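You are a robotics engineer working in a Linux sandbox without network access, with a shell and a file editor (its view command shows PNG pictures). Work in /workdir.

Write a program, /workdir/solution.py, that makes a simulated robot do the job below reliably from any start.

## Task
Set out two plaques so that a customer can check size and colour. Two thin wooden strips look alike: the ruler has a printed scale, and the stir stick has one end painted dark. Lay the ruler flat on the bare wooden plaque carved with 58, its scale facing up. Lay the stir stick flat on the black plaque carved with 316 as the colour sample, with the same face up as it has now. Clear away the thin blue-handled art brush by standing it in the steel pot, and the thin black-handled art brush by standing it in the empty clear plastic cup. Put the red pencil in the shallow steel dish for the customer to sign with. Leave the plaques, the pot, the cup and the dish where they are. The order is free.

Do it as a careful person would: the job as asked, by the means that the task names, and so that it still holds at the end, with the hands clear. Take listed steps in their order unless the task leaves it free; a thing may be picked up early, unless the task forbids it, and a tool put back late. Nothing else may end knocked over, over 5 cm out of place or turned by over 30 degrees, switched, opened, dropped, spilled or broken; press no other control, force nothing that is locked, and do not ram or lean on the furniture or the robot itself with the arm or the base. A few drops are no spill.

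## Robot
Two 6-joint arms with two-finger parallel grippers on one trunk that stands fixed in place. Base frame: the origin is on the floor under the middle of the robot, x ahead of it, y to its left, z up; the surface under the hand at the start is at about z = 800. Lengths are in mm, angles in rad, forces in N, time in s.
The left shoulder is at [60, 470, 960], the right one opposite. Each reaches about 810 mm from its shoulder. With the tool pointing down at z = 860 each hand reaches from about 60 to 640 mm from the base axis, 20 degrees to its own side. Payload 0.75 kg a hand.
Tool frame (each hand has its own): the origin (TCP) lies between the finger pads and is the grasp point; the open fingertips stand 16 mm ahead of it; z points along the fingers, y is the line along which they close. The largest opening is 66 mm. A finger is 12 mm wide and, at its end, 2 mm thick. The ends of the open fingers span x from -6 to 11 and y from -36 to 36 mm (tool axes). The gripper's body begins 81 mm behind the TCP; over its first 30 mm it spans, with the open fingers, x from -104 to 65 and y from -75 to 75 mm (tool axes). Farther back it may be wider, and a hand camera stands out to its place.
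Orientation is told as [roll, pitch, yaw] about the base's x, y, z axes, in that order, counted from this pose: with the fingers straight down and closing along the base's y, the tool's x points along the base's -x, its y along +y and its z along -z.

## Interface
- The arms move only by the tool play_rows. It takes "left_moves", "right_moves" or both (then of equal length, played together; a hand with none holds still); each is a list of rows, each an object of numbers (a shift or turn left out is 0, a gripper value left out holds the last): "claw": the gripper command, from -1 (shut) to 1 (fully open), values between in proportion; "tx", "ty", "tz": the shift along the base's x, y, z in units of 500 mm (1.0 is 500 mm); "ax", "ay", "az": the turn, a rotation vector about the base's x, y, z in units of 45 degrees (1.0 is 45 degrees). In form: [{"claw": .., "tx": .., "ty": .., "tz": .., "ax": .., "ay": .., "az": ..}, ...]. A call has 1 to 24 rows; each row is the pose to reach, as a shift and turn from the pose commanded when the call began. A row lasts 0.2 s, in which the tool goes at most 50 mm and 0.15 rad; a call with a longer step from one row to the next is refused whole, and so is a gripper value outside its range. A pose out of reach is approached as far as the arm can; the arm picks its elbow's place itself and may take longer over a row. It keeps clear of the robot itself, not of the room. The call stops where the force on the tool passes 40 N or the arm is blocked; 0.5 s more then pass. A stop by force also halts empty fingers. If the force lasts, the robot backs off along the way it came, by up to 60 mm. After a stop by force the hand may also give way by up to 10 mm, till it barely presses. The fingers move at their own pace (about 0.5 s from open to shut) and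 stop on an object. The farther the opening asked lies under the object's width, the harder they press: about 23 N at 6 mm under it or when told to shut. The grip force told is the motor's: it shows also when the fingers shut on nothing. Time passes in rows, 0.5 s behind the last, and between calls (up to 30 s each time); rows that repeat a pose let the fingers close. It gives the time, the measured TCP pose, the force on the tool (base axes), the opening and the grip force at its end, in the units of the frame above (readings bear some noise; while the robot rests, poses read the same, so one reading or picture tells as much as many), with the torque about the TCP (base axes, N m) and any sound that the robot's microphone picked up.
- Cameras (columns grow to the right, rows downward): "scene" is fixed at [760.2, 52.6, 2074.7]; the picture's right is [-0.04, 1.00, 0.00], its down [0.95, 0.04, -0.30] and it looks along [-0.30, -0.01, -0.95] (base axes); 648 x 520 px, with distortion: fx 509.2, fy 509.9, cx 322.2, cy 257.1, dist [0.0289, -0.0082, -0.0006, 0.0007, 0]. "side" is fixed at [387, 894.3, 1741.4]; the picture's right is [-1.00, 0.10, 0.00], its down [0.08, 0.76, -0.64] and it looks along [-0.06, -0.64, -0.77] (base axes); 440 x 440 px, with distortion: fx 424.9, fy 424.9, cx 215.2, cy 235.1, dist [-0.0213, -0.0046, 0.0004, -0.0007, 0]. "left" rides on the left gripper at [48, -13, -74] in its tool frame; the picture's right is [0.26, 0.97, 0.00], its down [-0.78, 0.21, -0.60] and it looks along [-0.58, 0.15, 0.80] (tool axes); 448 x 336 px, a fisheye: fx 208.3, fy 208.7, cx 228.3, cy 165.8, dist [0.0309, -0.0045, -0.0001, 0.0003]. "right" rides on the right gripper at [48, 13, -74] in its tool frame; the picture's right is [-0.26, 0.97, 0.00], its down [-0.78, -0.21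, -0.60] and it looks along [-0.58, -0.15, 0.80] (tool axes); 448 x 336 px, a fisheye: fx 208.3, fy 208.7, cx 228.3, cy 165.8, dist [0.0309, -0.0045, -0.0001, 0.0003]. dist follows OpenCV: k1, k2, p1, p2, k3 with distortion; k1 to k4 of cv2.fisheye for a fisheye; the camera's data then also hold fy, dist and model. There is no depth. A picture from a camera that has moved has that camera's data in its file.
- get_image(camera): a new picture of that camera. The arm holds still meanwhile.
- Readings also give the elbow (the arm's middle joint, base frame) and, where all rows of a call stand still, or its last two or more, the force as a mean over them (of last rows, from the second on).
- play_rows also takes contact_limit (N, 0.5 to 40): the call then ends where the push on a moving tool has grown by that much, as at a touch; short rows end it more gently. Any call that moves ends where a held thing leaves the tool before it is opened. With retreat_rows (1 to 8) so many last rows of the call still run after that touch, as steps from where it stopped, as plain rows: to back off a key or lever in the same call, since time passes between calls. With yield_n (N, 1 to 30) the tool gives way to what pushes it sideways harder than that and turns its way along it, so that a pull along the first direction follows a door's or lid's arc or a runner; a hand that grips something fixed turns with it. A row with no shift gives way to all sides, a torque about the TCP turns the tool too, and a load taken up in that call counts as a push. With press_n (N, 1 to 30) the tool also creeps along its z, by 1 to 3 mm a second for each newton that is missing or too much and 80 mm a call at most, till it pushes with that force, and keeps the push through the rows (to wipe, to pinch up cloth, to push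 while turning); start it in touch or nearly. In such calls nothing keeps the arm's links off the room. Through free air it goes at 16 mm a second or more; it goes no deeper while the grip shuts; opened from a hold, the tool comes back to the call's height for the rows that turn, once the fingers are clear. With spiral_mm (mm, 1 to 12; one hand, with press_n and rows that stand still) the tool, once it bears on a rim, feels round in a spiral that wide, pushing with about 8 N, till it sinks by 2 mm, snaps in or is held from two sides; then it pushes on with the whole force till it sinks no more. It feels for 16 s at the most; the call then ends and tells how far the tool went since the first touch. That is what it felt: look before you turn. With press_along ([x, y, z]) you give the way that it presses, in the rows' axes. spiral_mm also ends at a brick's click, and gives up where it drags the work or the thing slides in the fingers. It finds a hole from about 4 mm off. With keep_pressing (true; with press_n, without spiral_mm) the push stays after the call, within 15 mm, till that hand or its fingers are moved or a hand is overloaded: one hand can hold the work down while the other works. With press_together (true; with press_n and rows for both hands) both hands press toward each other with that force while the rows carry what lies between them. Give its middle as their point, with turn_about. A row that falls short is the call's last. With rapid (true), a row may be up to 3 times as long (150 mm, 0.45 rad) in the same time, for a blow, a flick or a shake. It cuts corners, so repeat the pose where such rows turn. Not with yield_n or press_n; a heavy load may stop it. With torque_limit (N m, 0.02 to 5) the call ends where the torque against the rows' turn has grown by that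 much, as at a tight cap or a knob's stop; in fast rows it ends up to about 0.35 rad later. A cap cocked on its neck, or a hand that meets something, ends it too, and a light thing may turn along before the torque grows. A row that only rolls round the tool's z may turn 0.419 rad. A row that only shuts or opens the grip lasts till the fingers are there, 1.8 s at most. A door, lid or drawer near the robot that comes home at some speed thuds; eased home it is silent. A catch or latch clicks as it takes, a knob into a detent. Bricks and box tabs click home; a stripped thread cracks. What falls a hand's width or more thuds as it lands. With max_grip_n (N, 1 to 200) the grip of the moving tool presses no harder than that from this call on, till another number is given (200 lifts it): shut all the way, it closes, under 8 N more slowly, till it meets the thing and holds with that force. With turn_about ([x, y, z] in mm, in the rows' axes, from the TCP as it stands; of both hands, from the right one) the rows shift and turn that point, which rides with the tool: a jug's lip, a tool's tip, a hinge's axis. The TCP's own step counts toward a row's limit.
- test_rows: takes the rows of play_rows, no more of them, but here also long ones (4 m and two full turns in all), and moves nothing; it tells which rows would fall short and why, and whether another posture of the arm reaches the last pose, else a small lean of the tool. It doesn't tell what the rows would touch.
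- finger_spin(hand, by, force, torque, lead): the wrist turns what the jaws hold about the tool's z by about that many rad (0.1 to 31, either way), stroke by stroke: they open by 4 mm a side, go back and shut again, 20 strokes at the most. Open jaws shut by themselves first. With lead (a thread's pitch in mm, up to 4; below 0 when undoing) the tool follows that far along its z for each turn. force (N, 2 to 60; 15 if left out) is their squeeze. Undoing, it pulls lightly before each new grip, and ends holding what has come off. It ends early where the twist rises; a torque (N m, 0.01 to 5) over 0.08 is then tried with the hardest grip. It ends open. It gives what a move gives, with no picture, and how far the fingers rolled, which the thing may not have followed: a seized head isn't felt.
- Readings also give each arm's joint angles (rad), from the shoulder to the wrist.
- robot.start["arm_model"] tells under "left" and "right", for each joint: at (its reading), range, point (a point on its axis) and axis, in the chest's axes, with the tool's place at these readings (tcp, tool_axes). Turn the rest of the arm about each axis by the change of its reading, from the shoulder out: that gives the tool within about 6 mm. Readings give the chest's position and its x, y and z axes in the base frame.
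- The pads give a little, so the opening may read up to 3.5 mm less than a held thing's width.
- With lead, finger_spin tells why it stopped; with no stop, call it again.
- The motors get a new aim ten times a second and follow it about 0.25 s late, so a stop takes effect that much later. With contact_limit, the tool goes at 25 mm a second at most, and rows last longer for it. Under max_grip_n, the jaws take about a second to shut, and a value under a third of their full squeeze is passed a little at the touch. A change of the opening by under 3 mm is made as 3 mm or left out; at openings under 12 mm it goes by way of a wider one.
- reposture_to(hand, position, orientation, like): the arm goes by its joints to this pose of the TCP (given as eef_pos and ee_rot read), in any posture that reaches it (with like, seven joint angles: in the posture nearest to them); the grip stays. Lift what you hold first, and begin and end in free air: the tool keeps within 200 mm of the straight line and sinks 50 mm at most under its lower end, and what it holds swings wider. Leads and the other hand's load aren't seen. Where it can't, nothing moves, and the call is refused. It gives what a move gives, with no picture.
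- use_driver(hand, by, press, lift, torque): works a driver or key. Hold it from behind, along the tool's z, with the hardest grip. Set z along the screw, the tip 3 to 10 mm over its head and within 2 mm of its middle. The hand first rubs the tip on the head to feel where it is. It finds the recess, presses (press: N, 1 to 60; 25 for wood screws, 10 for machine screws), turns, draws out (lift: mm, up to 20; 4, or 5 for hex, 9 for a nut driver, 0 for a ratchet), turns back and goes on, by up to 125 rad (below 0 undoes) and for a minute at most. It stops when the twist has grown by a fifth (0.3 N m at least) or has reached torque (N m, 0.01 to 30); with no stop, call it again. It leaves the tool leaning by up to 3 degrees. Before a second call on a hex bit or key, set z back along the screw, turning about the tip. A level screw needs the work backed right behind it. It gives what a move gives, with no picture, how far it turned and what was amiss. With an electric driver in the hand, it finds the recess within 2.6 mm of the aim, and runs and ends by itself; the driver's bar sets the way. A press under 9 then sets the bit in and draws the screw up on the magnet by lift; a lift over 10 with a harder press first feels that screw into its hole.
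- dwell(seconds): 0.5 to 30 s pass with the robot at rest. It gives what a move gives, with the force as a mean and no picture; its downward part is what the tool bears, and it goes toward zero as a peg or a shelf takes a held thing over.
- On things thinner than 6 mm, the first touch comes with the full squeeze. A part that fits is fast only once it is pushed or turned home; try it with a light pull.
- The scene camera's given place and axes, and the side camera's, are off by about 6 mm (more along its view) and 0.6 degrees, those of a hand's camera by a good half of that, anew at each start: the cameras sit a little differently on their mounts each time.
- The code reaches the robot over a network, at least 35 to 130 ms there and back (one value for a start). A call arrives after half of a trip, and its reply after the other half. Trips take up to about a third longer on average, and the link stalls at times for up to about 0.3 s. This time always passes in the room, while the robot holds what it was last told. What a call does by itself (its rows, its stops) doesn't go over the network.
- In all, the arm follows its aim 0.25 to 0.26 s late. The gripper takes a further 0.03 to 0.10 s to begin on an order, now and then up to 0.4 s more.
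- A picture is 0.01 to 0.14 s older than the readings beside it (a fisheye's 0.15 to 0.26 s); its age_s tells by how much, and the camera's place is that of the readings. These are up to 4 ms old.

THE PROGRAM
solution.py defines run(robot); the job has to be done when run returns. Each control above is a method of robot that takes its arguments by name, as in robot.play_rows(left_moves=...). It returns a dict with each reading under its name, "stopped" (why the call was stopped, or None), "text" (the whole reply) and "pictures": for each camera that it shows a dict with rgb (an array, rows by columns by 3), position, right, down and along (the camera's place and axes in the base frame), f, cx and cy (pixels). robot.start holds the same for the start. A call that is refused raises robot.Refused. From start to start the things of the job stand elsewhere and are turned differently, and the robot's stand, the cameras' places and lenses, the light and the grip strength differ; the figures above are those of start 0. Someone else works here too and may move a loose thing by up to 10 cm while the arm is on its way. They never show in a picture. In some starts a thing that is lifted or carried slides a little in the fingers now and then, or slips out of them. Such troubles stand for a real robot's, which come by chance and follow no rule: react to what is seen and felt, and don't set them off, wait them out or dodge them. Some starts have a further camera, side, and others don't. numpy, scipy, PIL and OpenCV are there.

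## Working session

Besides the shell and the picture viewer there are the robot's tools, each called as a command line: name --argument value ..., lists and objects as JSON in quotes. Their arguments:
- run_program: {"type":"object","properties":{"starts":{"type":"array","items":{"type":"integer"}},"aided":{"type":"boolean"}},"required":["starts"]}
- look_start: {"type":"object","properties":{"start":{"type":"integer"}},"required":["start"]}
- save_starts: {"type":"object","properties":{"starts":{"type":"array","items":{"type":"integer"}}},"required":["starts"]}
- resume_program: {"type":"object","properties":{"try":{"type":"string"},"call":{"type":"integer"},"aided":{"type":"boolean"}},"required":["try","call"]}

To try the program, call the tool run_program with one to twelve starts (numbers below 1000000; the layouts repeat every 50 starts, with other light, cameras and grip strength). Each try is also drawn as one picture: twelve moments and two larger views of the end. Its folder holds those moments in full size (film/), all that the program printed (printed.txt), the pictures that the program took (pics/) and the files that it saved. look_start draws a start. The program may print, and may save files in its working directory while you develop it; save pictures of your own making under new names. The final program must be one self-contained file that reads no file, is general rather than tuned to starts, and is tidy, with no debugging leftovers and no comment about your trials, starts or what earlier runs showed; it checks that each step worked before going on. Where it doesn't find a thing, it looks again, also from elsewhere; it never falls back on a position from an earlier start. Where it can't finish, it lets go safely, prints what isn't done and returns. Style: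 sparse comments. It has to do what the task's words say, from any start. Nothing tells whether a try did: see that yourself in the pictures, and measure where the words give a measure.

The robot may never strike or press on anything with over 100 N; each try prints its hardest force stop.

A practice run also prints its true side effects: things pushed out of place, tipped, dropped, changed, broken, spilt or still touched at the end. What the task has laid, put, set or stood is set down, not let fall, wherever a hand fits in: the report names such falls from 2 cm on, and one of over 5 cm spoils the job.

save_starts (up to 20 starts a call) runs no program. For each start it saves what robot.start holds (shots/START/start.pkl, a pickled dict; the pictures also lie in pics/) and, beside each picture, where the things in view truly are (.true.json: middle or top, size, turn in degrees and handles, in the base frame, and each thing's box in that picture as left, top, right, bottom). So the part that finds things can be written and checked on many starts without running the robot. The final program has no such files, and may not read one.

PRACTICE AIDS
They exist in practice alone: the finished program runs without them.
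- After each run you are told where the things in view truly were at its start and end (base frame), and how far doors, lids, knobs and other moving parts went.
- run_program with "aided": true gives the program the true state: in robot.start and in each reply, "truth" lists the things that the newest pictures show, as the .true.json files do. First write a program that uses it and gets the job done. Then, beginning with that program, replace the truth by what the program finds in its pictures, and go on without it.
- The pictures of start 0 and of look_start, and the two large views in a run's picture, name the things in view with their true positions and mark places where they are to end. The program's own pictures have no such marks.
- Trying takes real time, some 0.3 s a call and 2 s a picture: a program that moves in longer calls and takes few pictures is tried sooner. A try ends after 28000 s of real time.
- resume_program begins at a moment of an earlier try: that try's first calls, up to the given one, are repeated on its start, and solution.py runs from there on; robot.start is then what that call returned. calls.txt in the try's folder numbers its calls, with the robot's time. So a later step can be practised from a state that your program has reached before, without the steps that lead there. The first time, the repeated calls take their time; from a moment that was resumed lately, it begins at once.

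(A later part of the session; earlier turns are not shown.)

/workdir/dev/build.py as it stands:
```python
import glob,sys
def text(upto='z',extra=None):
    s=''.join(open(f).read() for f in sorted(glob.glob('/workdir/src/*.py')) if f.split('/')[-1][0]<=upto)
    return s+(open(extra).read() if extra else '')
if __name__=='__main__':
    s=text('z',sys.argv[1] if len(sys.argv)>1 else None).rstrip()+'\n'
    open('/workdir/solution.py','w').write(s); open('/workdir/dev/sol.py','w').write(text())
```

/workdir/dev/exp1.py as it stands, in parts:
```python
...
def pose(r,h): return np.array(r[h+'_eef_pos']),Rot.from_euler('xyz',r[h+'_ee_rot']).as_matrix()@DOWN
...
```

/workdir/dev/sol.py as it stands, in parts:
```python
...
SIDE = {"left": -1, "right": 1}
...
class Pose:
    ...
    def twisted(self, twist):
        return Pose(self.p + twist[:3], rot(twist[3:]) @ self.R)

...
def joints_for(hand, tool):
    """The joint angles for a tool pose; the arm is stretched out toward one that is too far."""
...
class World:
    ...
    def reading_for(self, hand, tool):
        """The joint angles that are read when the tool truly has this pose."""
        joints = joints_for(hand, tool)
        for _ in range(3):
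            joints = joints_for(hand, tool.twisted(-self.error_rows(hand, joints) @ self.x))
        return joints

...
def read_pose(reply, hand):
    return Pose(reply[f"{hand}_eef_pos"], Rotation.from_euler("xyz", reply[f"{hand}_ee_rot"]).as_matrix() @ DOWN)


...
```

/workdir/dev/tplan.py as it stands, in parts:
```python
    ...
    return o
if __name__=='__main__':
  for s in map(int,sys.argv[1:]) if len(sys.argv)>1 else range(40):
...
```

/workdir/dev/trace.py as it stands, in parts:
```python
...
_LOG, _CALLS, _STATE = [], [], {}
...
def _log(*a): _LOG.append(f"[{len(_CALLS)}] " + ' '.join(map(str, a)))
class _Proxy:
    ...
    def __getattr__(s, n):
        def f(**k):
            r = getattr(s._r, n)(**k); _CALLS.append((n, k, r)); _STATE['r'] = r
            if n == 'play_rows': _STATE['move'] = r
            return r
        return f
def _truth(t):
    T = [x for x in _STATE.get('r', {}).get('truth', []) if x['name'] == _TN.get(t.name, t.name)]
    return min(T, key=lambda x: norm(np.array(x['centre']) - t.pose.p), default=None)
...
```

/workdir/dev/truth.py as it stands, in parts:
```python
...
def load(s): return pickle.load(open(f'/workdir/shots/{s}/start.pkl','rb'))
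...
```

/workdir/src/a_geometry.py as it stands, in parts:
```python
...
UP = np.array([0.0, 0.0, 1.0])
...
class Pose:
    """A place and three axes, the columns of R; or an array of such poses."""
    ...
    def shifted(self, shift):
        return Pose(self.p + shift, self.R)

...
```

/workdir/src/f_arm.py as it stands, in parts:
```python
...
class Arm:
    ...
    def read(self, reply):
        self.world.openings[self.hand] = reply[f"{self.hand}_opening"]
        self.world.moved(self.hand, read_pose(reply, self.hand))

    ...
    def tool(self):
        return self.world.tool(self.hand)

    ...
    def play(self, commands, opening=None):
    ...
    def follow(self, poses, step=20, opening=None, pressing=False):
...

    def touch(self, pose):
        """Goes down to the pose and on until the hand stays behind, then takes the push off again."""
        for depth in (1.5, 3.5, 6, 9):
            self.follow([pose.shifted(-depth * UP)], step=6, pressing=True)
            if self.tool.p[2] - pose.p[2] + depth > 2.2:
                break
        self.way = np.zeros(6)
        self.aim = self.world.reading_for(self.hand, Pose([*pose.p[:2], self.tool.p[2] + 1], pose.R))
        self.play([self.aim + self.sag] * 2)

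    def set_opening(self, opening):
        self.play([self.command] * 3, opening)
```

```bash
cd /workdir; cut -c1-190 runs/006_start4/log.txt | sed -n '/^\[34\]/,/^\[67\]/p' | grep -v look; for s in 1 2 3; do echo == $s; grep -E 'PICK|SETBACK|jaws|cpu' runs/006_start$s/log.txt | cut -c1-120; done
```

```text
[35]  move l  [435. 132. 916.] err [-2.5  3.6 -1.3] [0.2 0.1 0.6] F [3.2, -2.7, 4.8] o 42.9 t 56.3
[37]  move l  [435. 132. 851.] err [0.3 0.9 1.1] [-0.   0.3  0.4] F [2.4, -2.3, 6.8] o 42.9 t 58.4
[38]  move l  [435. 132. 827.] err [-2.  -0.8 -1.8] [ 0.3  0.1 -0.4] F [5.0, -3.6, 5.1] o 42.9 t 59.6
[39]  move l  [435. 132. 827.] err [-0.2  0.9 -3.9] [ 0.1 -0.1 -0.1] F [5.4, -6.7, 3.1] o 42.9 t 60.5
[40]  move l  [435. 132. 827.] err [ 0.2 -0.4  1.8] [-0.   0.3  0.2] F [0.4, 0.1, -7.6] o 42.9 t 61.7
[42]  move l P [435. 132. 815.] err [ 3.3 -3.2  7.2] [-0.9 -1.   0.1] F [2.5, -2.3, 5.9] o 42.9 t 63.9
[44]  jaws 0 -> 0.0 26.0 [434.6 132.7 822.2] 
[45]  move l  [435. 132. 851.] err [ 1.1 -1.  -0.8] [ 0.1  0.  -0. ] F [0.0, 1.3, -8.9] o 0.0 t 67.8
[45] SETBACK the stir stick did not come along
[47]  move l  [ 105.  225. 1100.] err [-1.2 -3.5 10.9] [-1.5  2.3 -0.7] F [3.3, -11.1, 8.5] o 66.0 t 75.4
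[48] SURVEY ruler* [-12.   5.] stir st [-10.   6.] bare pl [-12.   6.] black p [-10.  11.] blue br [-10.   9.] black b [-11.   6.] pencil [-9.  9.] pot [-10.   6.] cup [-11.   7.] dish [-8. 
[48] PICK stir stick>black plaque left cost 2 spot -15 pitch 0 flip 1 goal [ 0.   0.  26.5]
[49]  move l  [435. 132. 916.] err [-5.5  1.2 -7.2] [ 2.  -1.2 -0.4] F [-14.4, 11.9, 0.7] o 42.9 t 81.2
[51]  move l  [435. 132. 851.] err [-0.5  0.2  0.9] [-0.  -0.1  0.2] F [2.2, -2.8, 5.5] o 42.9 t 82.9
[52]  move l  [435. 132. 827.] err [-0.8  1.2 -0.3] [ 0.  -0.   0.3] F [-1.5, -0.3, 4.4] o 42.9 t 84.0
[53]  move l  [435. 132. 827.] err [ 0.6 -0.2 -0.3] [ 0.1  0.1 -0.1] F [-14.8, 13.6, 1.8] o 42.9 t 85.0
[55]  move l P [435. 132. 815.] err [ 0.2 -0.7  0.9] [-0.1  0.1 -0.1] F [1.2, -1.8, 8.0] o 42.9 t 86.6
[56]  move l P [435. 132. 813.] err [ 0.4 -0.7  2.8] [-0.1 -0.  -0.1] F [2.9, -5.3, 10.6] o 42.6 t 87.5
[58]  jaws 0 -> 25.7 32.8 [435.4 131.5 815.8] 
[59]  move l  [435. 132. 851.] err [-0.  -0.6 -3.9] [ 0.5  0.4 -0.2] F [0.4, 1.4, -8.2] o 25.7 t 91.6
[60] DELIVER stir stick>black plaque left cost 2 spot -14 pitch -0 flip 1 goal [20. 10. 24.]
[61]  move l  [539. 160. 875.] err [ 0.7 -0.3  2.2] [-0.3 -0.1 -0.1] F [-21.4, 14.8, -2.8] o 25.7 t 93.4
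[63]  move l  [539. 160. 854.] err [0.4 1.3 0.1] [-0.1 -0.5  0. ] F [3.1, -2.4, 5.4] o 25.7 t 94.7
[64]  move l  [539. 160. 840.] err [-1.9  1.2 -3.1] [0.  0.4 0.1] F [-12.1, 8.3, 1.2] o 25.7 t 95.7
[65]  move l  [539. 160. 840.] err [2.  0.2 2.2] [ 0.1 -0.3  0. ] F [-22.2, 15.2, -0.2] o 25.7 t 96.6
[66]  move l  [539. 160. 840.] err [ 0.4 -0.  -0.5] [-0.   0.1  0.2] F [-0.8, 0.8, 3.6] o 25.7 t 97.6
[67]  jaws 38 -> 38.0 0.1 [537.8 160.5 837.1] 
== 1
[3] PICK ruler>bare plaque right cost 1 spot 0 pitch 0 flip 1 goal [ 0.   0.  24.4]
[16]  jaws 0 -> 32.9 31.0 [ 390.5 -382.7  817.3] 
[23]  jaws 45 -> 44.9 0.0 [ 619.3 -355.1  839.9] 
[28] PICK stir stick>black plaque left cost 1 spot -15 pitch 0 flip 1 goal [ 0. 10. 24.]
[40]  jaws 0 -> 25.9 30.9 [432.8 171.7 817.5] 
[47]  jaws 38 -> 38.0 0.0 [554.3 183.  841.2] 
[52] PICK pencil>dish left cost 0 spot 12 pitch 0 flip 1 goal [-10.6 -39.4  35.6]
[60]  jaws 0 -> 6.1 31.5 [314.  144.2 817.6] 
[72]  jaws 27.4 -> 27.6 0.1 [421.7 565.2 850.4] 
[76] PICK blue brush>pot left cost 4 spot 40 pitch 10 flip 1 goal [ -0.  -29.8 108.2]
[86]  jaws 0 -> 7.4 30.3 [266.3 334.2 819.7] 
[100]  jaws 29.0 -> 29.2 0.1 [ 435.  -107.6  946. ] 
[105] PICK black brush>cup right cost 1 spot 40 pitch 0 flip 1 goal [ 23.  -39.8 100.8]
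[115]  jaws 0 -> 7.5 30.9 [ 269.5 -357.9  819.6] 
[127]  jaws 29.0 -> 29.2 0.1 [ 331.3 -139.8  940. ] 
[131] cpu 10.356417668999999
== 2
[3] PICK ruler>bare plaque right cost 0 spot 0 pitch 0 flip 1 goal [ 0.   0.  24.4]
[16]  jaws 0 -> 32.8 33.2 [ 477.1 -378.8  817. ] 
[23]  jaws 45 -> 44.8 0.1 [ 608.2 -410.9  840. ] 
[27] PICK stir stick>black plaque left cost 7 spot -15 pitch 0 flip 1 goal [20.  10.  28.8]
[39]  jaws 0 -> 25.9 33.3 [473.  152.2 816. ] 
[46]  jaws 38 -> 37.8 0.1 [598.3 141.5 842.4] 
[51] PICK pencil>dish left cost 1 spot -25 pitch 10 flip 0 goal [-40.8   0.   35.6]
[65]  jaws 0 -> 6.0 32.9 [385.7 -16.6 816.8] 
[77]  jaws 27.4 -> 27.4 0.1 [382.  511.7 860. ] 
[81] PICK blue brush>table left cost 12 spot -12 pitch 0 flip 0 goal [0. 0. 2.]
[97]  jaws 0 -> 6.4 33.6 [386.8 301.7 816. ] 
[105]  jaws 29.0 -> 29.4 0.0 [349.   50.  815.4] 
[109] PICK blue brush>pot right cost 2 spot 40 pitch -10 flip 1 goal [ 29.8   0.  108.2]
[117]  jaws 0 -> 7.2 32.6 [349.8   0.8 821.7] 
[130]  jaws 29.0 -> 29.1 0.0 [ 535.5 -114.5  953.1] 
[134] PICK black brush>cup right cost 1 spot 40 pitch 0 flip 1 goal [-44.4  11.9 100.8]
[143]  jaws 0 -> 7.3 32.7 [ 378.9 -515.2  816.6] 
[155]  jaws 29.0 -> 29.1 0.0 [ 296.8 -180.3  942.8] 
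[159] cpu 11.8095891
== 3
[3] PICK ruler>bare plaque right cost 13 spot -30 pitch 0 flip 1 goal [ 0.   0.  21.5]
[15]  jaws 0 -> 32.8 33.2 [ 417.6 -370.8  816.8] 
[22]  jaws 45 -> 44.9 0.1 [ 522.  -460.2  839.1] 
[27] PICK stir stick>black plaque left cost 2 spot -15 pitch 0 flip 1 goal [ 0. 10. 24.]
[39]  jaws 0 -> 25.7 32.5 [414.  192.4 816.3] 
[47]  jaws 38 -> 37.8 0.1 [541.5 156.  837.4] 
[52] PICK pencil>dish left cost 1 spot -12 pitch 0 flip 0 goal [-28.8 -28.8  35.6]
[63]  jaws 0 -> 5.5 33.1 [302.9 -34.7 820. ] 
[75]  jaws 27.4 -> 27.5 0.0 [318.2 495.8 856.2] 
[79] PICK blue brush>pot left cost 7 spot 30 pitch 10 flip 1 goal [ -0.  -29.8 108.2]
[92]  jaws 0 -> 7.9 32.9 [306.  294.7 816.7] 
[105]  jaws 29.0 -> 28.8 0.0 [ 445.9 -101.5  935.4] 
[110] PICK black brush>cup right cost 2 spot 40 pitch 0 flip 1 goal [ 11.9 -44.4 100.8]
[122]  jaws 0 -> 7.3 32.6 [ 277.6 -399.9  817.2] 
[134]  jaws 29.0 -> 29.3 0.1 [ 342.3 -233.8  940.6] 
[138] cpu 10.519900418
```

```bash
cd /workdir; cat > dev/mv.py <<'E'
import pickle,sys,numpy as np
# per run: the truth changes of things that are not held
st,calls,ims=pickle.load(open(sys.argv[1]+'/calls.pkl','rb'))
n,k,r=calls[int(sys.argv[2])-1]; print(n,k); print(r['text'][:1500]); print({a:b for a,b in r.items() if a not in('text','pictures','truth')}); print(r.get('truth'))
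E
python dev/mv.py runs/006_start4 44 | cut -c1-2500
```

```text
play_rows {'left_moves': [{'tx': 0.0, 'ty': 0.0, 'tz': 0.0, 'ax': 0.0, 'ay': 0.0, 'az': 0.0, 'claw': -1.0}, {'tx': 0.0, 'ty': 0.0, 'tz': 0.0, 'ax': 0.0, 'ay': 0.0, 'az': 0.0}, {'tx': 0.0, 'ty': 0.0, 'tz': 0.0, 'ax': 0.0, 'ay': 0.0, 'az': 0.0}]}
clock: 66.2
left_eef_pos: [442.4, 120.5, 821.4]
left_ee_rot: [-0.035, -0.016, 1.491]
left_force: [1.8, -1.2, -3.5]
left_mean force: [4.2, -3.05, -2.89]
left_ft_torque: [-0.24, -0.16, -0.03]
left_opening: 0.0
left_grip_force: 26.0
left_joint angles: [0.754, 0.717, 0.0, 1.288, -0.038, 1.119, 2.26]
left_elbow: [237.1, 303.9, 1147.0]
right_eef_pos: [123.2, -234.9, 1104.2]
right_ee_rot: [-0.065, -0.041, 1.41]
right_force: [1.7, 5.3, 1.1]
right_mean force: [1.65, 5.7, 1.13]
right_ft_torque: [0.15, 0.03, 0.04]
right_opening: 65.7
right_grip_force: 0.1
right_joint angles: [1.36, -0.4, 0.0, 1.824, -0.063, 1.676, -0.058]
right_elbow: [47.0, -530.9, 1259.1]
left joints allow a turn about the tool's z of: [5.236, -0.698]
chest position: [0.2, -0.1, 960.0]
chest axes: [[1.0, 0.0, 0.0], [0.0, 1.0, 0.0], [0.0, 0.0, 1.0]]
{'stopped': None, 'clock': 66.2, 'left_eef_pos': [442.4, 120.5, 821.4], 'left_ee_rot': [-0.035, -0.016, 1.491], 'left_force': [1.8, -1.2, -3.5], 'left_mean force': [4.2, -3.05, -2.89], 'left_ft_torque': [-0.24, -0.16, -0.03], 'left_opening': 0.0, 'left_grip_force': 26.0, 'left_joint angles': [0.754, 0.717, 0.0, 1.288, -0.038, 1.119, 2.26], 'left_elbow': [237.1, 303.9, 1147.0], 'right_eef_pos': [123.2, -234.9, 1104.2], 'right_ee_rot': [-0.065, -0.041, 1.41], 'right_force': [1.7, 5.3, 1.1], 'right_mean force': [1.65, 5.7, 1.13], 'right_ft_torque': [0.15, 0.03, 0.04], 'right_opening': 65.7, 'right_grip_force': 0.1, 'right_joint angles': [1.36, -0.4, 0.0, 1.824, -0.063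, 1.676, -0.058], 'right_elbow': [47.0, -530.9, 1259.1], "left joints allow a turn about the tool's z of": [5.236, -0.698], 'chest position': [0.2, -0.1, 960.0], 'chest axes': [[1.0, 0.0, 0.0], [0.0, 1.0, 0.0], [0.0, 0.0, 1.0]]}
[{'name': 'ruler', 'centre': [589.0, -431.0, 821.0], 'size': [312.0, 34.0, 3.0], 'yaw': -79.0, 'tilt': 0, 'foot_top_z': [819.0, 824.0]}, {'name': 'bare plaque', 'centre': [590.0, -432.0, 809.0], 'size': [399.0, 130.0, 19.0], 'yaw': 101.0, 'tilt': 0, 'foot_top_z': [800.0, 819.0]}, {'name': 'stir stick', 'centre': [444.0, 107.0, 802.0], 'size': [300.0, 27.0, 4.0], 'yaw': -93.0, 'tilt': 0, 'foot_top_z': [800.0, 804.0]}, {'name': 'black plaque', 'centre': [560.0, 111.0, 809.0], 'size': [399.0, 130.0, 19.0], 'yaw': -90.0, 'tilt': 0, 'foot_top_z': [800.0, 819.0]}, {'name': 'art brush', 'centre': [279.0, 216.0, 805.0], 'size': [225.0, 9.0, 10.0], 'yaw': -63.0, 'tilt': 0, 'foot_top_z': [800.0, 810.0]}, {'name': 'brush pot', 'centre': [440.0, -145.0, 852.0], 'size': [80.0, 80.0, 105.0], 'yaw': -1.0, 'tilt': 0, 'foot_top_z': [800.0, 905.0]}, {'name': 'art brush', 'centre': [298.0, -467.0, 805.0], 'size': [225.0, 9.0, 10.0], 'yaw': 125.0, 'tilt': 0, 'foot_top_z': [800.0, 810.0]}, {'name': 'mixing cup', 'centre': [286.0, -192.0, 843.0], 'size': [94.0, 92.0, 85.0], 'yaw': 141.0, 'tilt': 0, 'foot_top_z': [800.0, 885.0]}, {'name': 'pencil', 'centre': [373.0, -1.0, 804.0], 'size': [172.0, 8.0, 8.0], 'yaw': 63.0, 'tilt': 0, 'foot_top_z': [800.0, 808.0]}, {'name': 'steel parts dish', 'centre': [451.0, 517.0, 820.0], 'size': [150.0, 146.0, 41.0], 'yaw': -133.0, 'tilt': 0, 'foot_top_z': [800.0, 841.0]}, {'name': 'sanding block', 'centre': [730.0, -115.0, 815.0], 'size': [110.0, 62.0, 30.0], 'yaw': -10.0, 'tilt': 0, 'foot_top_z': [800.0, 830.0]}, {'name': 'wide foam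 brush', 'centre': [640.0, 428.0, 808.0], 'size': [185.0, 60.0, 11.0], 'yaw': 78.0, 'tilt': 2, 'foot_top_z': [800.0, 817.0]}, {'name': 'half-painted plaque', 'centre': [837.0, 141.0, 828.0], 'size': [399.0, 130.0, 19.0], 'yaw': -68.0, 'tilt': 0, 'foot_top_z': [819.0, 838.0]}, {'name': 'scrap pine board', 'centre': [849.0, 149.0, 809.0], 'size': [481.0, 208.0, 19.0], 'yaw': -68.0, 'tilt': 0, 'foot_top_z': [800.0, 819.0]}, {'name': 'wide foam brush head', 'centre': [658.0, 509.0, 812.0], 'corners': [[692.0, 539.0, 813.0], [639.0, 550.0, 813.0], [615.0, 487.0, 821.0], [688.0, 472.0, 821.0]], 'top_z': 823.0}]
```

```bash
cd /workdir/dev; export OMP_NUM_THREADS=1; cat > fr.py <<'E'
import pickle,sys,numpy as np
from sol import *
np.set_printoptions(linewidth=250,suppress=True,precision=2)
def data(run):
    st,calls,ims=pickle.load(open(run+'/calls.pkl','rb'))
    cmd={h:read_pose(st,h) for h in SIDE}; q={h:joints_for(h,cmd[h]) for h in SIDE}; out=[]
    for i,(n,k,r) in enumerate(calls,1):
        if n!='play_rows': continue
        h='left' if 'left_moves' in k else 'right'
        path=[joints_for(h,cmd[h])]
        for row in k[h+'_moves']:
            tw=np.array([row.get(a,0) for a in ('tx','ty','tz','ax','ay','az')])*np.repeat([500,np.pi/4],3)
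            p=cmd[h].twisted(tw); path.append(joints_for(h,p))
        cmd[h]=p; new=joints_for(h,read_pose(r,h))
        out.append((i,h,np.array(path),q[h],new,r[h+'_force'])); q[h]=new
        if r['stopped']: cmd[h]=read_pose(r,h)
    return out
if __name__=='__main__':
    for i,h,path,q0,q1,F in data(sys.argv[1]):
        if int(sys.argv[2])<=i<=int(sys.argv[3]): print(i,h[0],len(path)-1,'dc',np.degrees(path[-1]-path[0]),'dq',np.degrees(q1-q0),'c-q',np.degrees(path[-1]-q1))
E
python fr.py ../runs/006_start4 33 70
```

```text
33 l 24 dc [-37.12  52.49 -49.66  -1.36  -2.5  130.34] dq [-35.51  51.41 -48.49  -3.69  -3.09 130.83] c-q [-0.59  0.22  0.44  1.12 -1.13  0.14]
35 l 4 dc [ -0.     3.13  14.3    0.55 -18.44  -0.83] dq [ -0.09   2.29  15.29   0.17 -19.11   0.09] c-q [-0.51  1.06 -0.55  1.5  -0.46 -0.78]
37 l 7 dc [ 0.14  5.02  3.84  0.01 -8.93 -0.51] dq [-0.05  4.93  3.77  0.24 -8.61 -0.43] c-q [-0.32  1.16 -0.48  1.27 -0.78 -0.87]
38 l 3 dc [ 0.52  1.99  1.49 -0.52 -3.66 -0.09] dq [ 0.45  2.12  1.62 -0.38 -3.66 -0.19] c-q [-0.25  1.03 -0.61  1.13 -0.77 -0.77]
39 l 2 dc [-0.61 -0.15 -0.09  0.15 -0.01  0.09] dq [-0.27  0.03  0.38 -0.03 -0.7   0.11] c-q [-0.59  0.85 -1.09  1.31 -0.08 -0.79]
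40 l 3 dc [-0.   -2.16 -1.17  0.48  1.09 -0.01] dq [-0.06 -0.11 -0.97  0.4   1.33  0.02] c-q [-0.54 -1.2  -1.29  1.39 -0.32 -0.82]
42 l 7 dc [-0.07  3.2   0.5  -0.02 -2.22 -0.17] dq [-0.07  0.55  0.25  0.01 -2.23 -0.06] c-q [-0.53  1.45 -1.03  1.37 -0.32 -0.93]
43 l 2 dc [ 0.17 -1.74  0.04 -0.15  1.26  0.2 ] dq [ 0.02  0.03 -0.05 -0.03  1.61  0.05] c-q [-0.38 -0.33 -0.94  1.25 -0.66 -0.77]
44 l 3 dc [0. 0. 0. 0. 0. 0.] dq [ 0.01 -0.03 -0.   -0.08 -0.06 -0.01] c-q [-0.39 -0.3  -0.94  1.33 -0.6  -0.76]
45 l 5 dc [-0.   -3.33 -1.86 -0.01  4.04  0.01] dq [ 0.   -2.03 -2.08 -0.01  4.02 -0.08] c-q [-0.4  -1.59 -0.73  1.33 -0.57 -0.68]
46 l 24 dc [ 27.24 -42.62  11.72   0.08  31.8  -96.07] dq [ 26.15 -43.14   9.56   2.12  32.31 -96.64] c-q [ 0.68 -1.08  1.43 -0.71 -1.08 -0.1 ]
47 l 8 dc [  9.6  -14.25  18.78   0.04  -4.9  -33.91] dq [  9.21 -14.24  18.3    0.45  -4.01 -34.83] c-q [ 1.07 -1.09  1.91 -1.12 -1.98  0.81]
49 l 24 dc [-35.72  54.25 -33.19  -2.76 -19.16 131.89] dq [-34.18  52.26 -30.38  -4.9  -20.37 132.79] c-q [-0.46  0.9  -0.9   1.01 -0.78 -0.08]
51 l 5 dc [-1.07  4.72  3.86  2.48 -8.42 -1.48] dq [-1.03  4.44  3.49  2.14 -8.59 -0.79] c-q [-0.5   1.19 -0.54  1.36 -0.61 -0.78]
52 l 3 dc [-0.04  2.21  1.04  0.05 -3.14 -0.3 ] dq [-0.07  1.95  1.61  0.02 -3.47 -0.  ] c-q [-0.47  1.45 -1.1   1.39 -0.28 -1.08]
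53 l 2 dc [ 0.03  0.26 -1.25  0.04  0.72 -0.3 ] dq [ 0.01  0.48 -0.9   0.    0.57 -0.41] c-q [-0.45  1.23 -1.45  1.42 -0.12 -0.98]
55 l 4 dc [-0.09  0.95  1.39  0.16 -2.04 -0.1 ] dq [-0.11  0.99  0.42  0.34 -1.38 -0.32] c-q [-0.44  1.19 -0.47  1.24 -0.79 -0.76]
56 l 2 dc [ 0.    0.18  0.09 -0.   -0.27 -0.  ] dq [ 0.03 -0.05  0.12 -0.12 -0.2   0.08] c-q [-0.46  1.42 -0.51  1.37 -0.85 -0.84]
57 l 2 dc [ 0.17 -1.34 -0.49 -0.15  0.69  0.2 ] dq [ 0.03 -0.02 -0.03 -0.02  0.21  0.03] c-q [-0.32  0.09 -0.97  1.23 -0.37 -0.67]
58 l 3 dc [0. 0. 0. 0. 0. 0.] dq [ 0.03  0.    0.02 -0.12 -0.15  0.08] c-q [-0.35  0.09 -0.99  1.36 -0.21 -0.76]
59 l 6 dc [-0.   -3.89 -2.14 -0.    4.89  0.  ] dq [ 0.02 -2.22 -2.41  0.    5.36 -0.06] c-q [-0.36 -1.58 -0.72  1.35 -0.68 -0.69]
61 l 5 dc [ -7.81  10.48 -20.97  -4.41   6.5   -4.18] dq [ -7.74   8.24 -21.02  -4.02   6.46  -4.22] c-q [-0.43  0.66 -0.66  0.95 -0.64 -0.65]
63 l 3 dc [ 0.05  1.57  2.2  -0.1  -2.95  0.19] dq [-0.01  0.96  2.7  -0.32 -3.65  0.28] c-q [-0.37  1.27 -1.16  1.17  0.07 -0.73]
64 l 2 dc [ 0.07  1.44 -0.05  0.48 -0.87  0.07] dq [-0.01  1.35  0.72  0.42 -1.19  0.06] c-q [-0.3   1.37 -1.93  1.23  0.39 -0.72]
65 l 2 dc [ 0.07  0.09 -1.45 -0.54  0.72  0.02] dq [ 0.02  0.22 -1.41 -0.48  0.69  0.03] c-q [-0.24  1.24 -1.97  1.16  0.41 -0.73]
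66 l 2 dc [ 0.05 -0.13  1.37  0.53 -0.78 -0.01] dq [ 0.    0.1   0.3   0.31 -0.13  0.08] c-q [-0.2   1.   -0.9   1.38 -0.23 -0.82]
67 l 3 dc [0. 0. 0. 0. 0. 0.] dq [-0.02 -0.07  0.57  0.09 -0.22 -0.24] c-q [-0.18  1.08 -1.47  1.29 -0.02 -0.59]
68 l 9 dc [ 0.67 -5.92 -2.73  0.17  6.51 -0.34] dq [ 0.5  -3.4  -2.74  0.53  6.23 -0.52] c-q [-0.02 -1.44 -1.46  0.93  0.27 -0.41]
70 l 24 dc [  44.03  -64.89   51.66    3.43   18.87 -125.1 ] dq [  42.81  -65.39   48.26    5.63   20.4  -126.03] c-q [ 1.21 -0.95  1.95 -1.27 -1.26  0.51]
```

```bash
cd /workdir; python - <<'E'
import re
p='src/f_arm.py'; s=open(p).read()
old=s[s.index('    def touch(self, pose):'):s.index('    def set_opening')]
new='''    def touch(self, pose):
        """Goes down to the pose and on until the hand stays behind, then takes the push off again."""
        depth = 1.5
        for _ in range(5):
            before = self.tool.p[2]
            self.follow([pose.shifted(-depth * UP)], step=6, pressing=True)
            gap = self.tool.p[2] - pose.p[2]
            if gap + depth > 2.2 and (gap < 1.2 or before - self.tool.p[2] < 0.5):
                break
            depth += np.clip(gap + 1, 2, 5)
        self.way = np.zeros(6)
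        self.aim = self.world.reading_for(self.hand, Pose([*pose.p[:2], self.tool.p[2] + 1], pose.R))
        self.sag = self.sag if gap < 1.2 else self.sag
        self.play([self.aim + self.sag] * 2)

'''.replace("        self.sag = self.sag if gap < 1.2 else self.sag\n","")
open(p,'w').write(s.replace(old,new))
p='dev/trace.py'; s=open(p).read()
s=s.replace("if n == 'play_rows': _STATE['move'] = r","if n == 'play_rows':\n                _STATE['move'] = r\n                for l in r['text'].split('\\n'):\n                    if not l.startswith(('clock', 'left', 'right', 'chest', 'truth')) and l.strip(): _log('TEXT', l[:300])")
open(p,'w').write(s)
E
cd dev; python build.py trace.py; python - <<'E'
import pickle
st,calls,ims=pickle.load(open('/workdir/runs/006_start4/calls.pkl','rb'))
S=set()
for n,k,r in calls:
    for l in r['text'].split('\n'): S.add(l[:22].split(':')[0])
print(S)
E
```

```text
{'left_ft_torque', 'left_ee_rot', 'right_grip_force', 'left_joint angles', 'left_elbow', 'left_eef_pos', 'left_opening', 'left_grip_force', 'clock', 'right_mean force', 'right_elbow', 'right joints allow a t', 'left_force', 'taken', 'right_eef_pos', 'right_ee_rot', 'chest position', 'right_opening', 'chest axes', 'left joints allow a tu', 'right_joint angles', 'left_mean force', 'right_force', 'right_ft_torque'}
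```

run_program --starts '[5,6,7,8,9,10,11,12]' --aided true

```text
start 5: the program ran to its end; ended at 111 s after 80 calls; force stops 0; side effects: none; picture: runs/007_start5/film.png
truly, at the start (base frame, mm): ruler middle [420.0, -420.0, 801.0], turned -90.0 degrees; bare plaque middle [616.0, -455.0, 809.0], turned 83.0 degrees; stir stick middle [420.0, 90.0, 802.0], turned -90.0 degrees; black plaque middle [565.0, 37.0, 809.0], turned -86.0 degrees; art brush middle [287.0, 184.0, 805.0], turned -61.0 degrees; brush pot middle [421.0, -122.0, 852.0], turned -62.0 degrees; art brush middle [312.0, -415.0, 805.0], turned 106.0 degrees; mixing cup middle [290.0, -194.0, 843.0], turned 124.0 degrees; pencil middle [309.0, 6.0, 804.0], turned -32.0 degrees; steel parts dish middle [413.0, 456.0, 820.0], turned -53.0 degrees
truly, at the end (base frame, mm): ruler middle [614.0, -457.0, 821.0], turned -97.0 degrees; bare plaque middle [616.0, -456.0, 809.0], turned 83.0 degrees; stir stick middle [554.0, 55.0, 821.0], turned -86.0 degrees; black plaque middle [565.0, 38.0, 809.0], turned -86.0 degrees; art brush middle [287.0, 184.0, 805.0], turned -61.0 degrees; brush pot middle [421.0, -122.0, 852.0], turned -62.0 degrees; art brush middle [312.0, -415.0, 805.0], turned 106.0 degrees; mixing cup middle [290.0, -194.0, 843.0], turned 124.0 degrees; pencil middle [379.0, 438.0, 833.0], turned 30.0 degrees; steel parts dish middle [413.0, 456.0, 820.0], turned -53.0 degrees
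Traceback (most recent call last):
  File "solution.py", line 1452, in run
    _run(_Proxy(robot))
    ~~~~^^^^^^^^^^^^^^^
  File "solution.py", line 1380, in run
    Job(robot).work()
    ~~~~~~~~~~~~~~~^^
  File "solution.py", line 1368, in work
    plan = next(filter(None, plans), None)
  File "solution.py", line 1367, in <genexpr>
    plans = (self.planner.plan(self.things[name], self.things[TARGETS[name]], self.top) for name in left)
             ~~~~~~~~~~~~~~~~~^^^^^^^^^^^^^^^^^^^^^^^^^^^^^^^^^^^^^^^^^^^^^^^^^^^^^^^^^
  File "solution.py", line 1118, in plan
    plan = self.direct(thing, target)
  File "solution.py", line 1075, in direct
    usable = np.flatnonzero(np.isfinite(strain(joints_for(hand, thing.pose @ holds))))
                                                                ~~~~~~~~~~~^~~~~~~
TypeError: unsupported operand type(s) for @: 'NoneType' and 'Pose'

start 6: the program ran to its end; ended at 190 s after 140 calls; force stops 0; side effects: none; picture: runs/007_start6/film.png
truly, at the start (base frame, mm): ruler middle [471.0, -521.0, 801.0], turned -98.0 degrees; bare plaque middle [622.0, -430.0, 809.0], turned 85.0 degrees; stir stick middle [470.0, 90.0, 802.0], turned -90.0 degrees; black plaque middle [610.0, 60.0, 809.0], turned -90.0 degrees; art brush middle [436.0, 83.0, 805.0], turned -87.0 degrees; brush pot middle [500.0, -160.0, 852.0], turned -90.0 degrees; art brush middle [335.0, -545.0, 805.0], turned -60.0 degrees; mixing cup middle [386.0, -258.0, 843.0], turned 64.0 degrees; pencil middle [361.0, -105.0, 804.0], turned 144.0 degrees; steel parts dish middle [525.0, 375.0, 820.0], turned 97.0 degrees; wide foam brush middle [690.0, 378.0, 808.0], turned 78.0 degrees; wide foam brush head middle [708.0, 459.0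, 812.0]
truly, at the end (base frame, mm): ruler middle [621.0, -429.0, 821.0], turned -95.0 degrees; bare plaque middle [622.0, -430.0, 809.0], turned 85.0 degrees; stir stick middle [604.0, 79.0, 821.0], turned -89.0 degrees; black plaque middle [610.0, 61.0, 809.0], turned -90.0 degrees; art brush middle [526.0, -163.0, 899.0], turned 3.0 degrees; brush pot middle [500.0, -160.0, 852.0], turned -90.0 degrees; art brush middle [385.0, -299.0, 890.0], turned -90.0 degrees; mixing cup middle [386.0, -257.0, 843.0], turned 64.0 degrees; pencil middle [491.0, 364.0, 833.0], turned -164.0 degrees; steel parts dish middle [525.0, 375.0, 820.0], turned 97.0 degrees
truly, parts that move: right table drawer slides from 0 (shut) to 320 (open) mm: 0 at the start, 0 to 0 on the way, 0 at the end

start 7: the program ran to its end; ended at 235 s after 165 calls; force stops 0; side effects: none; picture: runs/007_start7/film.png
truly, at the start (base frame, mm): ruler middle [420.0, -420.0, 801.0], turned -90.0 degrees; bare plaque middle [567.0, -428.0, 809.0], turned -78.0 degrees; stir stick middle [420.0, 90.0, 802.0], turned -90.0 degrees; black plaque middle [560.0, 60.0, 809.0], turned -90.0 degrees; art brush middle [339.0, 248.0, 805.0], turned -84.0 degrees; brush pot middle [426.0, -121.0, 852.0], turned 168.0 degrees; art brush middle [362.0, -460.0, 805.0], turned 93.0 degrees; mixing cup middle [335.0, -254.0, 843.0], turned -65.0 degrees; pencil middle [321.0, 13.0, 804.0], turned 99.0 degrees; steel parts dish middle [466.0, 416.0, 820.0], turned -85.0 degrees
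truly, at the end (base frame, mm): ruler middle [568.0, -437.0, 821.0], turned -78.0 degrees; bare plaque middle [567.0, -428.0, 809.0], turned -78.0 degrees; stir stick middle [551.0, 79.0, 821.0], turned -90.0 degrees; black plaque middle [560.0, 60.0, 809.0], turned -90.0 degrees; art brush middle [444.0, -140.0, 899.0], turned -43.0 degrees; brush pot middle [426.0, -121.0, 852.0], turned 168.0 degrees; art brush middle [296.0, -244.0, 890.0], turned 167.0 degrees; mixing cup middle [336.0, -254.0, 843.0], turned -65.0 degrees; pencil middle [439.0, 432.0, 832.0], turned 151.0 degrees; steel parts dish middle [466.0, 416.0, 820.0], turned -85.0 degrees
the pencil is not where it was
the blue brush is not where it was

start 8: the program ran to its end; ended at 233 s after 164 calls; force stops 0; side effects: none; picture: runs/007_start8/film.png
truly, at the start (base frame, mm): ruler middle [433.0, -404.0, 801.0], turned -90.0 degrees; bare plaque middle [558.0, -408.0, 809.0], turned 87.0 degrees; stir stick middle [406.0, 99.0, 802.0], turned -100.0 degrees; black plaque middle [560.0, 61.0, 809.0], turned -90.0 degrees; art brush middle [325.0, 268.0, 805.0], turned -100.0 degrees; brush pot middle [430.0, -123.0, 852.0], turned -167.0 degrees; art brush middle [306.0, -498.0, 805.0], turned 50.0 degrees; mixing cup middle [330.0, -265.0, 843.0], turned 115.0 degrees; pencil middle [261.0, -60.0, 804.0], turned 79.0 degrees; steel parts dish middle [467.0, 493.0, 820.0], turned 120.0 degrees
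truly, at the end (base frame, mm): ruler middle [520.0, -408.0, 821.0], turned -91.0 degrees; bare plaque middle [558.0, -408.0, 809.0], turned 87.0 degrees; stir stick middle [552.0, 77.0, 821.0], turned -90.0 degrees; black plaque middle [560.0, 61.0, 809.0], turned -90.0 degrees; art brush middle [451.0, -139.0, 899.0], turned -38.0 degrees; brush pot middle [430.0, -123.0, 852.0], turned -167.0 degrees; art brush middle [286.0, -256.0, 890.0], turned 165.0 degrees; mixing cup middle [328.0, -263.0, 843.0], turned 119.0 degrees; pencil middle [438.0, 507.0, 832.0], turned 149.0 degrees; steel parts dish middle [467.0, 493.0, 820.0], turned 120.0 degrees
the right arm was stopped: stopped in row 6 (right hand): the held thing left the tool; the commanded pose is now the measured one

start 9: the program ran to its end; ended at 185 s after 131 calls; force stops 0; side effects: none; picture: runs/007_start9/film.png
truly, at the start (base frame, mm): ruler middle [517.0, -290.0, 801.0], turned -105.0 degrees; bare plaque middle [711.0, -324.0, 809.0], turned -86.0 degrees; stir stick middle [470.0, 190.0, 802.0], turned -90.0 degrees; black plaque middle [610.0, 160.0, 809.0], turned -90.0 degrees; art brush middle [386.0, 299.0, 805.0], turned 116.0 degrees; brush pot middle [478.0, -22.0, 852.0], turned -164.0 degrees; art brush middle [348.0, -350.0, 805.0], turned 123.0 degrees; mixing cup middle [383.0, -170.0, 843.0], turned -57.0 degrees; pencil middle [323.0, 96.0, 804.0], turned 75.0 degrees; steel parts dish middle [383.0, 523.0, 820.0], turned 106.0 degrees
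truly, at the end (base frame, mm): ruler middle [693.0, -324.0, 821.0], turned -86.0 degrees; bare plaque middle [711.0, -324.0, 809.0], turned -86.0 degrees; stir stick middle [600.0, 182.0, 821.0], turned -90.0 degrees; black plaque middle [610.0, 161.0, 809.0], turned -90.0 degrees; art brush middle [504.0, -26.0, 899.0], turned -13.0 degrees; brush pot middle [478.0, -22.0, 852.0], turned -164.0 degrees; art brush middle [343.0, -162.0, 890.0], turned 169.0 degrees; mixing cup middle [383.0, -170.0, 843.0], turned -57.0 degrees; pencil middle [363.0, 554.0, 833.0], turned 121.0 degrees; steel parts dish middle [383.0, 523.0, 820.0], turned 106.0 degrees
truly, parts that move: right table drawer slides from 0 (shut) to 320 (open) mm: 0 at the start, 0 to 0 on the way, 0 at the end; middle table drawer slides from 0 (shut) to 320 (open) mm: 0 at the start, 0 to 0 on the way, 0 at the end

start 10: the program ran to its end; ended at 179 s after 133 calls; force stops 0; side effects: none; picture: runs/007_start10/film.png
truly, at the start (base frame, mm): ruler middle [420.0, -320.0, 801.0], turned -90.0 degrees; bare plaque middle [539.0, -408.0, 809.0], turned 88.0 degrees; stir stick middle [420.0, 190.0, 802.0], turned -90.0 degrees; black plaque middle [560.0, 160.0, 809.0], turned -90.0 degrees; art brush middle [338.0, 251.0, 805.0], turned -86.0 degrees; brush pot middle [434.0, -42.0, 852.0], turned 13.0 degrees; art brush middle [373.0, -335.0, 805.0], turned -81.0 degrees; mixing cup middle [282.0, -110.0, 843.0], turned 163.0 degrees; pencil middle [276.0, 138.0, 804.0], turned -92.0 degrees; steel parts dish middle [374.0, 500.0, 820.0], turned 135.0 degrees
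truly, at the end (base frame, mm): ruler middle [538.0, -420.0, 821.0], turned -92.0 degrees; bare plaque middle [539.0, -408.0, 809.0], turned 88.0 degrees; stir stick middle [560.0, 171.0, 821.0], turned -90.0 degrees; black plaque middle [560.0, 160.0, 809.0], turned -90.0 degrees; art brush middle [435.0, -69.0, 899.0], turned -89.0 degrees; brush pot middle [434.0, -42.0, 852.0], turned 13.0 degrees; art brush middle [300.0, -146.0, 890.0], turned -61.0 degrees; mixing cup middle [282.0, -109.0, 843.0], turned 163.0 degrees; pencil middle [341.0, 524.0, 834.0], turned -29.0 degrees; steel parts dish middle [374.0, 500.0, 820.0], turned 135.0 degrees

start 11: the program ran to its end; ended at 202 s after 142 calls; force stops 0; side effects: none; picture: runs/007_start11/film.png
truly, at the start (base frame, mm): ruler middle [470.0, -370.0, 801.0], turned -90.0 degrees; bare plaque middle [660.0, -429.0, 809.0], turned -98.0 degrees; stir stick middle [470.0, 140.0, 802.0], turned -90.0 degrees; black plaque middle [606.0, 69.0, 809.0], turned -91.0 degrees; art brush middle [375.0, 283.0, 805.0], turned -97.0 degrees; brush pot middle [463.0, -75.0, 852.0], turned -21.0 degrees; art brush middle [345.0, -440.0, 805.0], turned -52.0 degrees; mixing cup middle [364.0, -232.0, 843.0], turned 97.0 degrees; pencil middle [393.0, 68.0, 804.0], turned 89.0 degrees; steel parts dish middle [408.0, 506.0, 820.0], turned -102.0 degrees
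truly, at the end (base frame, mm): ruler middle [650.0, -430.0, 821.0], turned -98.0 degrees; bare plaque middle [660.0, -429.0, 809.0], turned -98.0 degrees; stir stick middle [598.0, 87.0, 821.0], turned -90.0 degrees; black plaque middle [606.0, 69.0, 809.0], turned -91.0 degrees; art brush middle [459.0, -101.0, 899.0], turned -94.0 degrees; brush pot middle [463.0, -75.0, 852.0], turned -21.0 degrees; art brush middle [373.0, -271.0, 890.0], turned -79.0 degrees; mixing cup middle [364.0, -231.0, 843.0], turned 97.0 degrees; pencil middle [380.0, 519.0, 832.0], turned 152.0 degrees; steel parts dish middle [408.0, 506.0, 820.0], turned -102.0 degrees
truly, parts that move: right table drawer slides from 0 (shut) to 320 (open) mm: 0 at the start, 0 to 0 on the way, 0 at the end; middle table drawer slides from 0 (shut) to 320 (open) mm: 0 at the start, 0 to 0 on the way, 0 at the end
the blue brush is not where it was

start 12: the program ran to its end; ended at 203 s after 147 calls; force stops 0; side effects: none; picture: runs/007_start12/film.png
truly, at the start (base frame, mm): ruler middle [449.0, -343.0, 801.0], turned 87.0 degrees; bare plaque middle [574.0, -330.0, 809.0], turned 93.0 degrees; stir stick middle [420.0, 140.0, 802.0], turned -90.0 degrees; black plaque middle [560.0, 110.0, 809.0], turned -90.0 degrees; art brush middle [335.0, 320.0, 805.0], turned 95.0 degrees; brush pot middle [429.0, -99.0, 852.0], turned -1.0 degrees; art brush middle [319.0, -436.0, 805.0], turned -63.0 degrees; mixing cup middle [308.0, -167.0, 843.0], turned 161.0 degrees; pencil middle [283.0, 84.0, 804.0], turned -52.0 degrees; steel parts dish middle [476.0, 474.0, 820.0], turned -111.0 degrees
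truly, at the end (base frame, mm): ruler middle [572.0, -334.0, 821.0], turned 93.0 degrees; bare plaque middle [574.0, -330.0, 809.0], turned 93.0 degrees; stir stick middle [549.0, 126.0, 821.0], turned -90.0 degrees; black plaque middle [560.0, 110.0, 809.0], turned -90.0 degrees; art brush middle [453.0, -111.0, 899.0], turned -27.0 degrees; brush pot middle [429.0, -99.0, 852.0], turned -1.0 degrees; art brush middle [305.0, -208.0, 890.0], turned -91.0 degrees; mixing cup middle [308.0, -166.0, 843.0], turned 161.0 degrees; pencil middle [440.0, 474.0, 833.0], turned -1.0 degrees; steel parts dish middle [476.0, 474.0, 820.0], turned -111.0 degrees
the blue brush is not where it was
```

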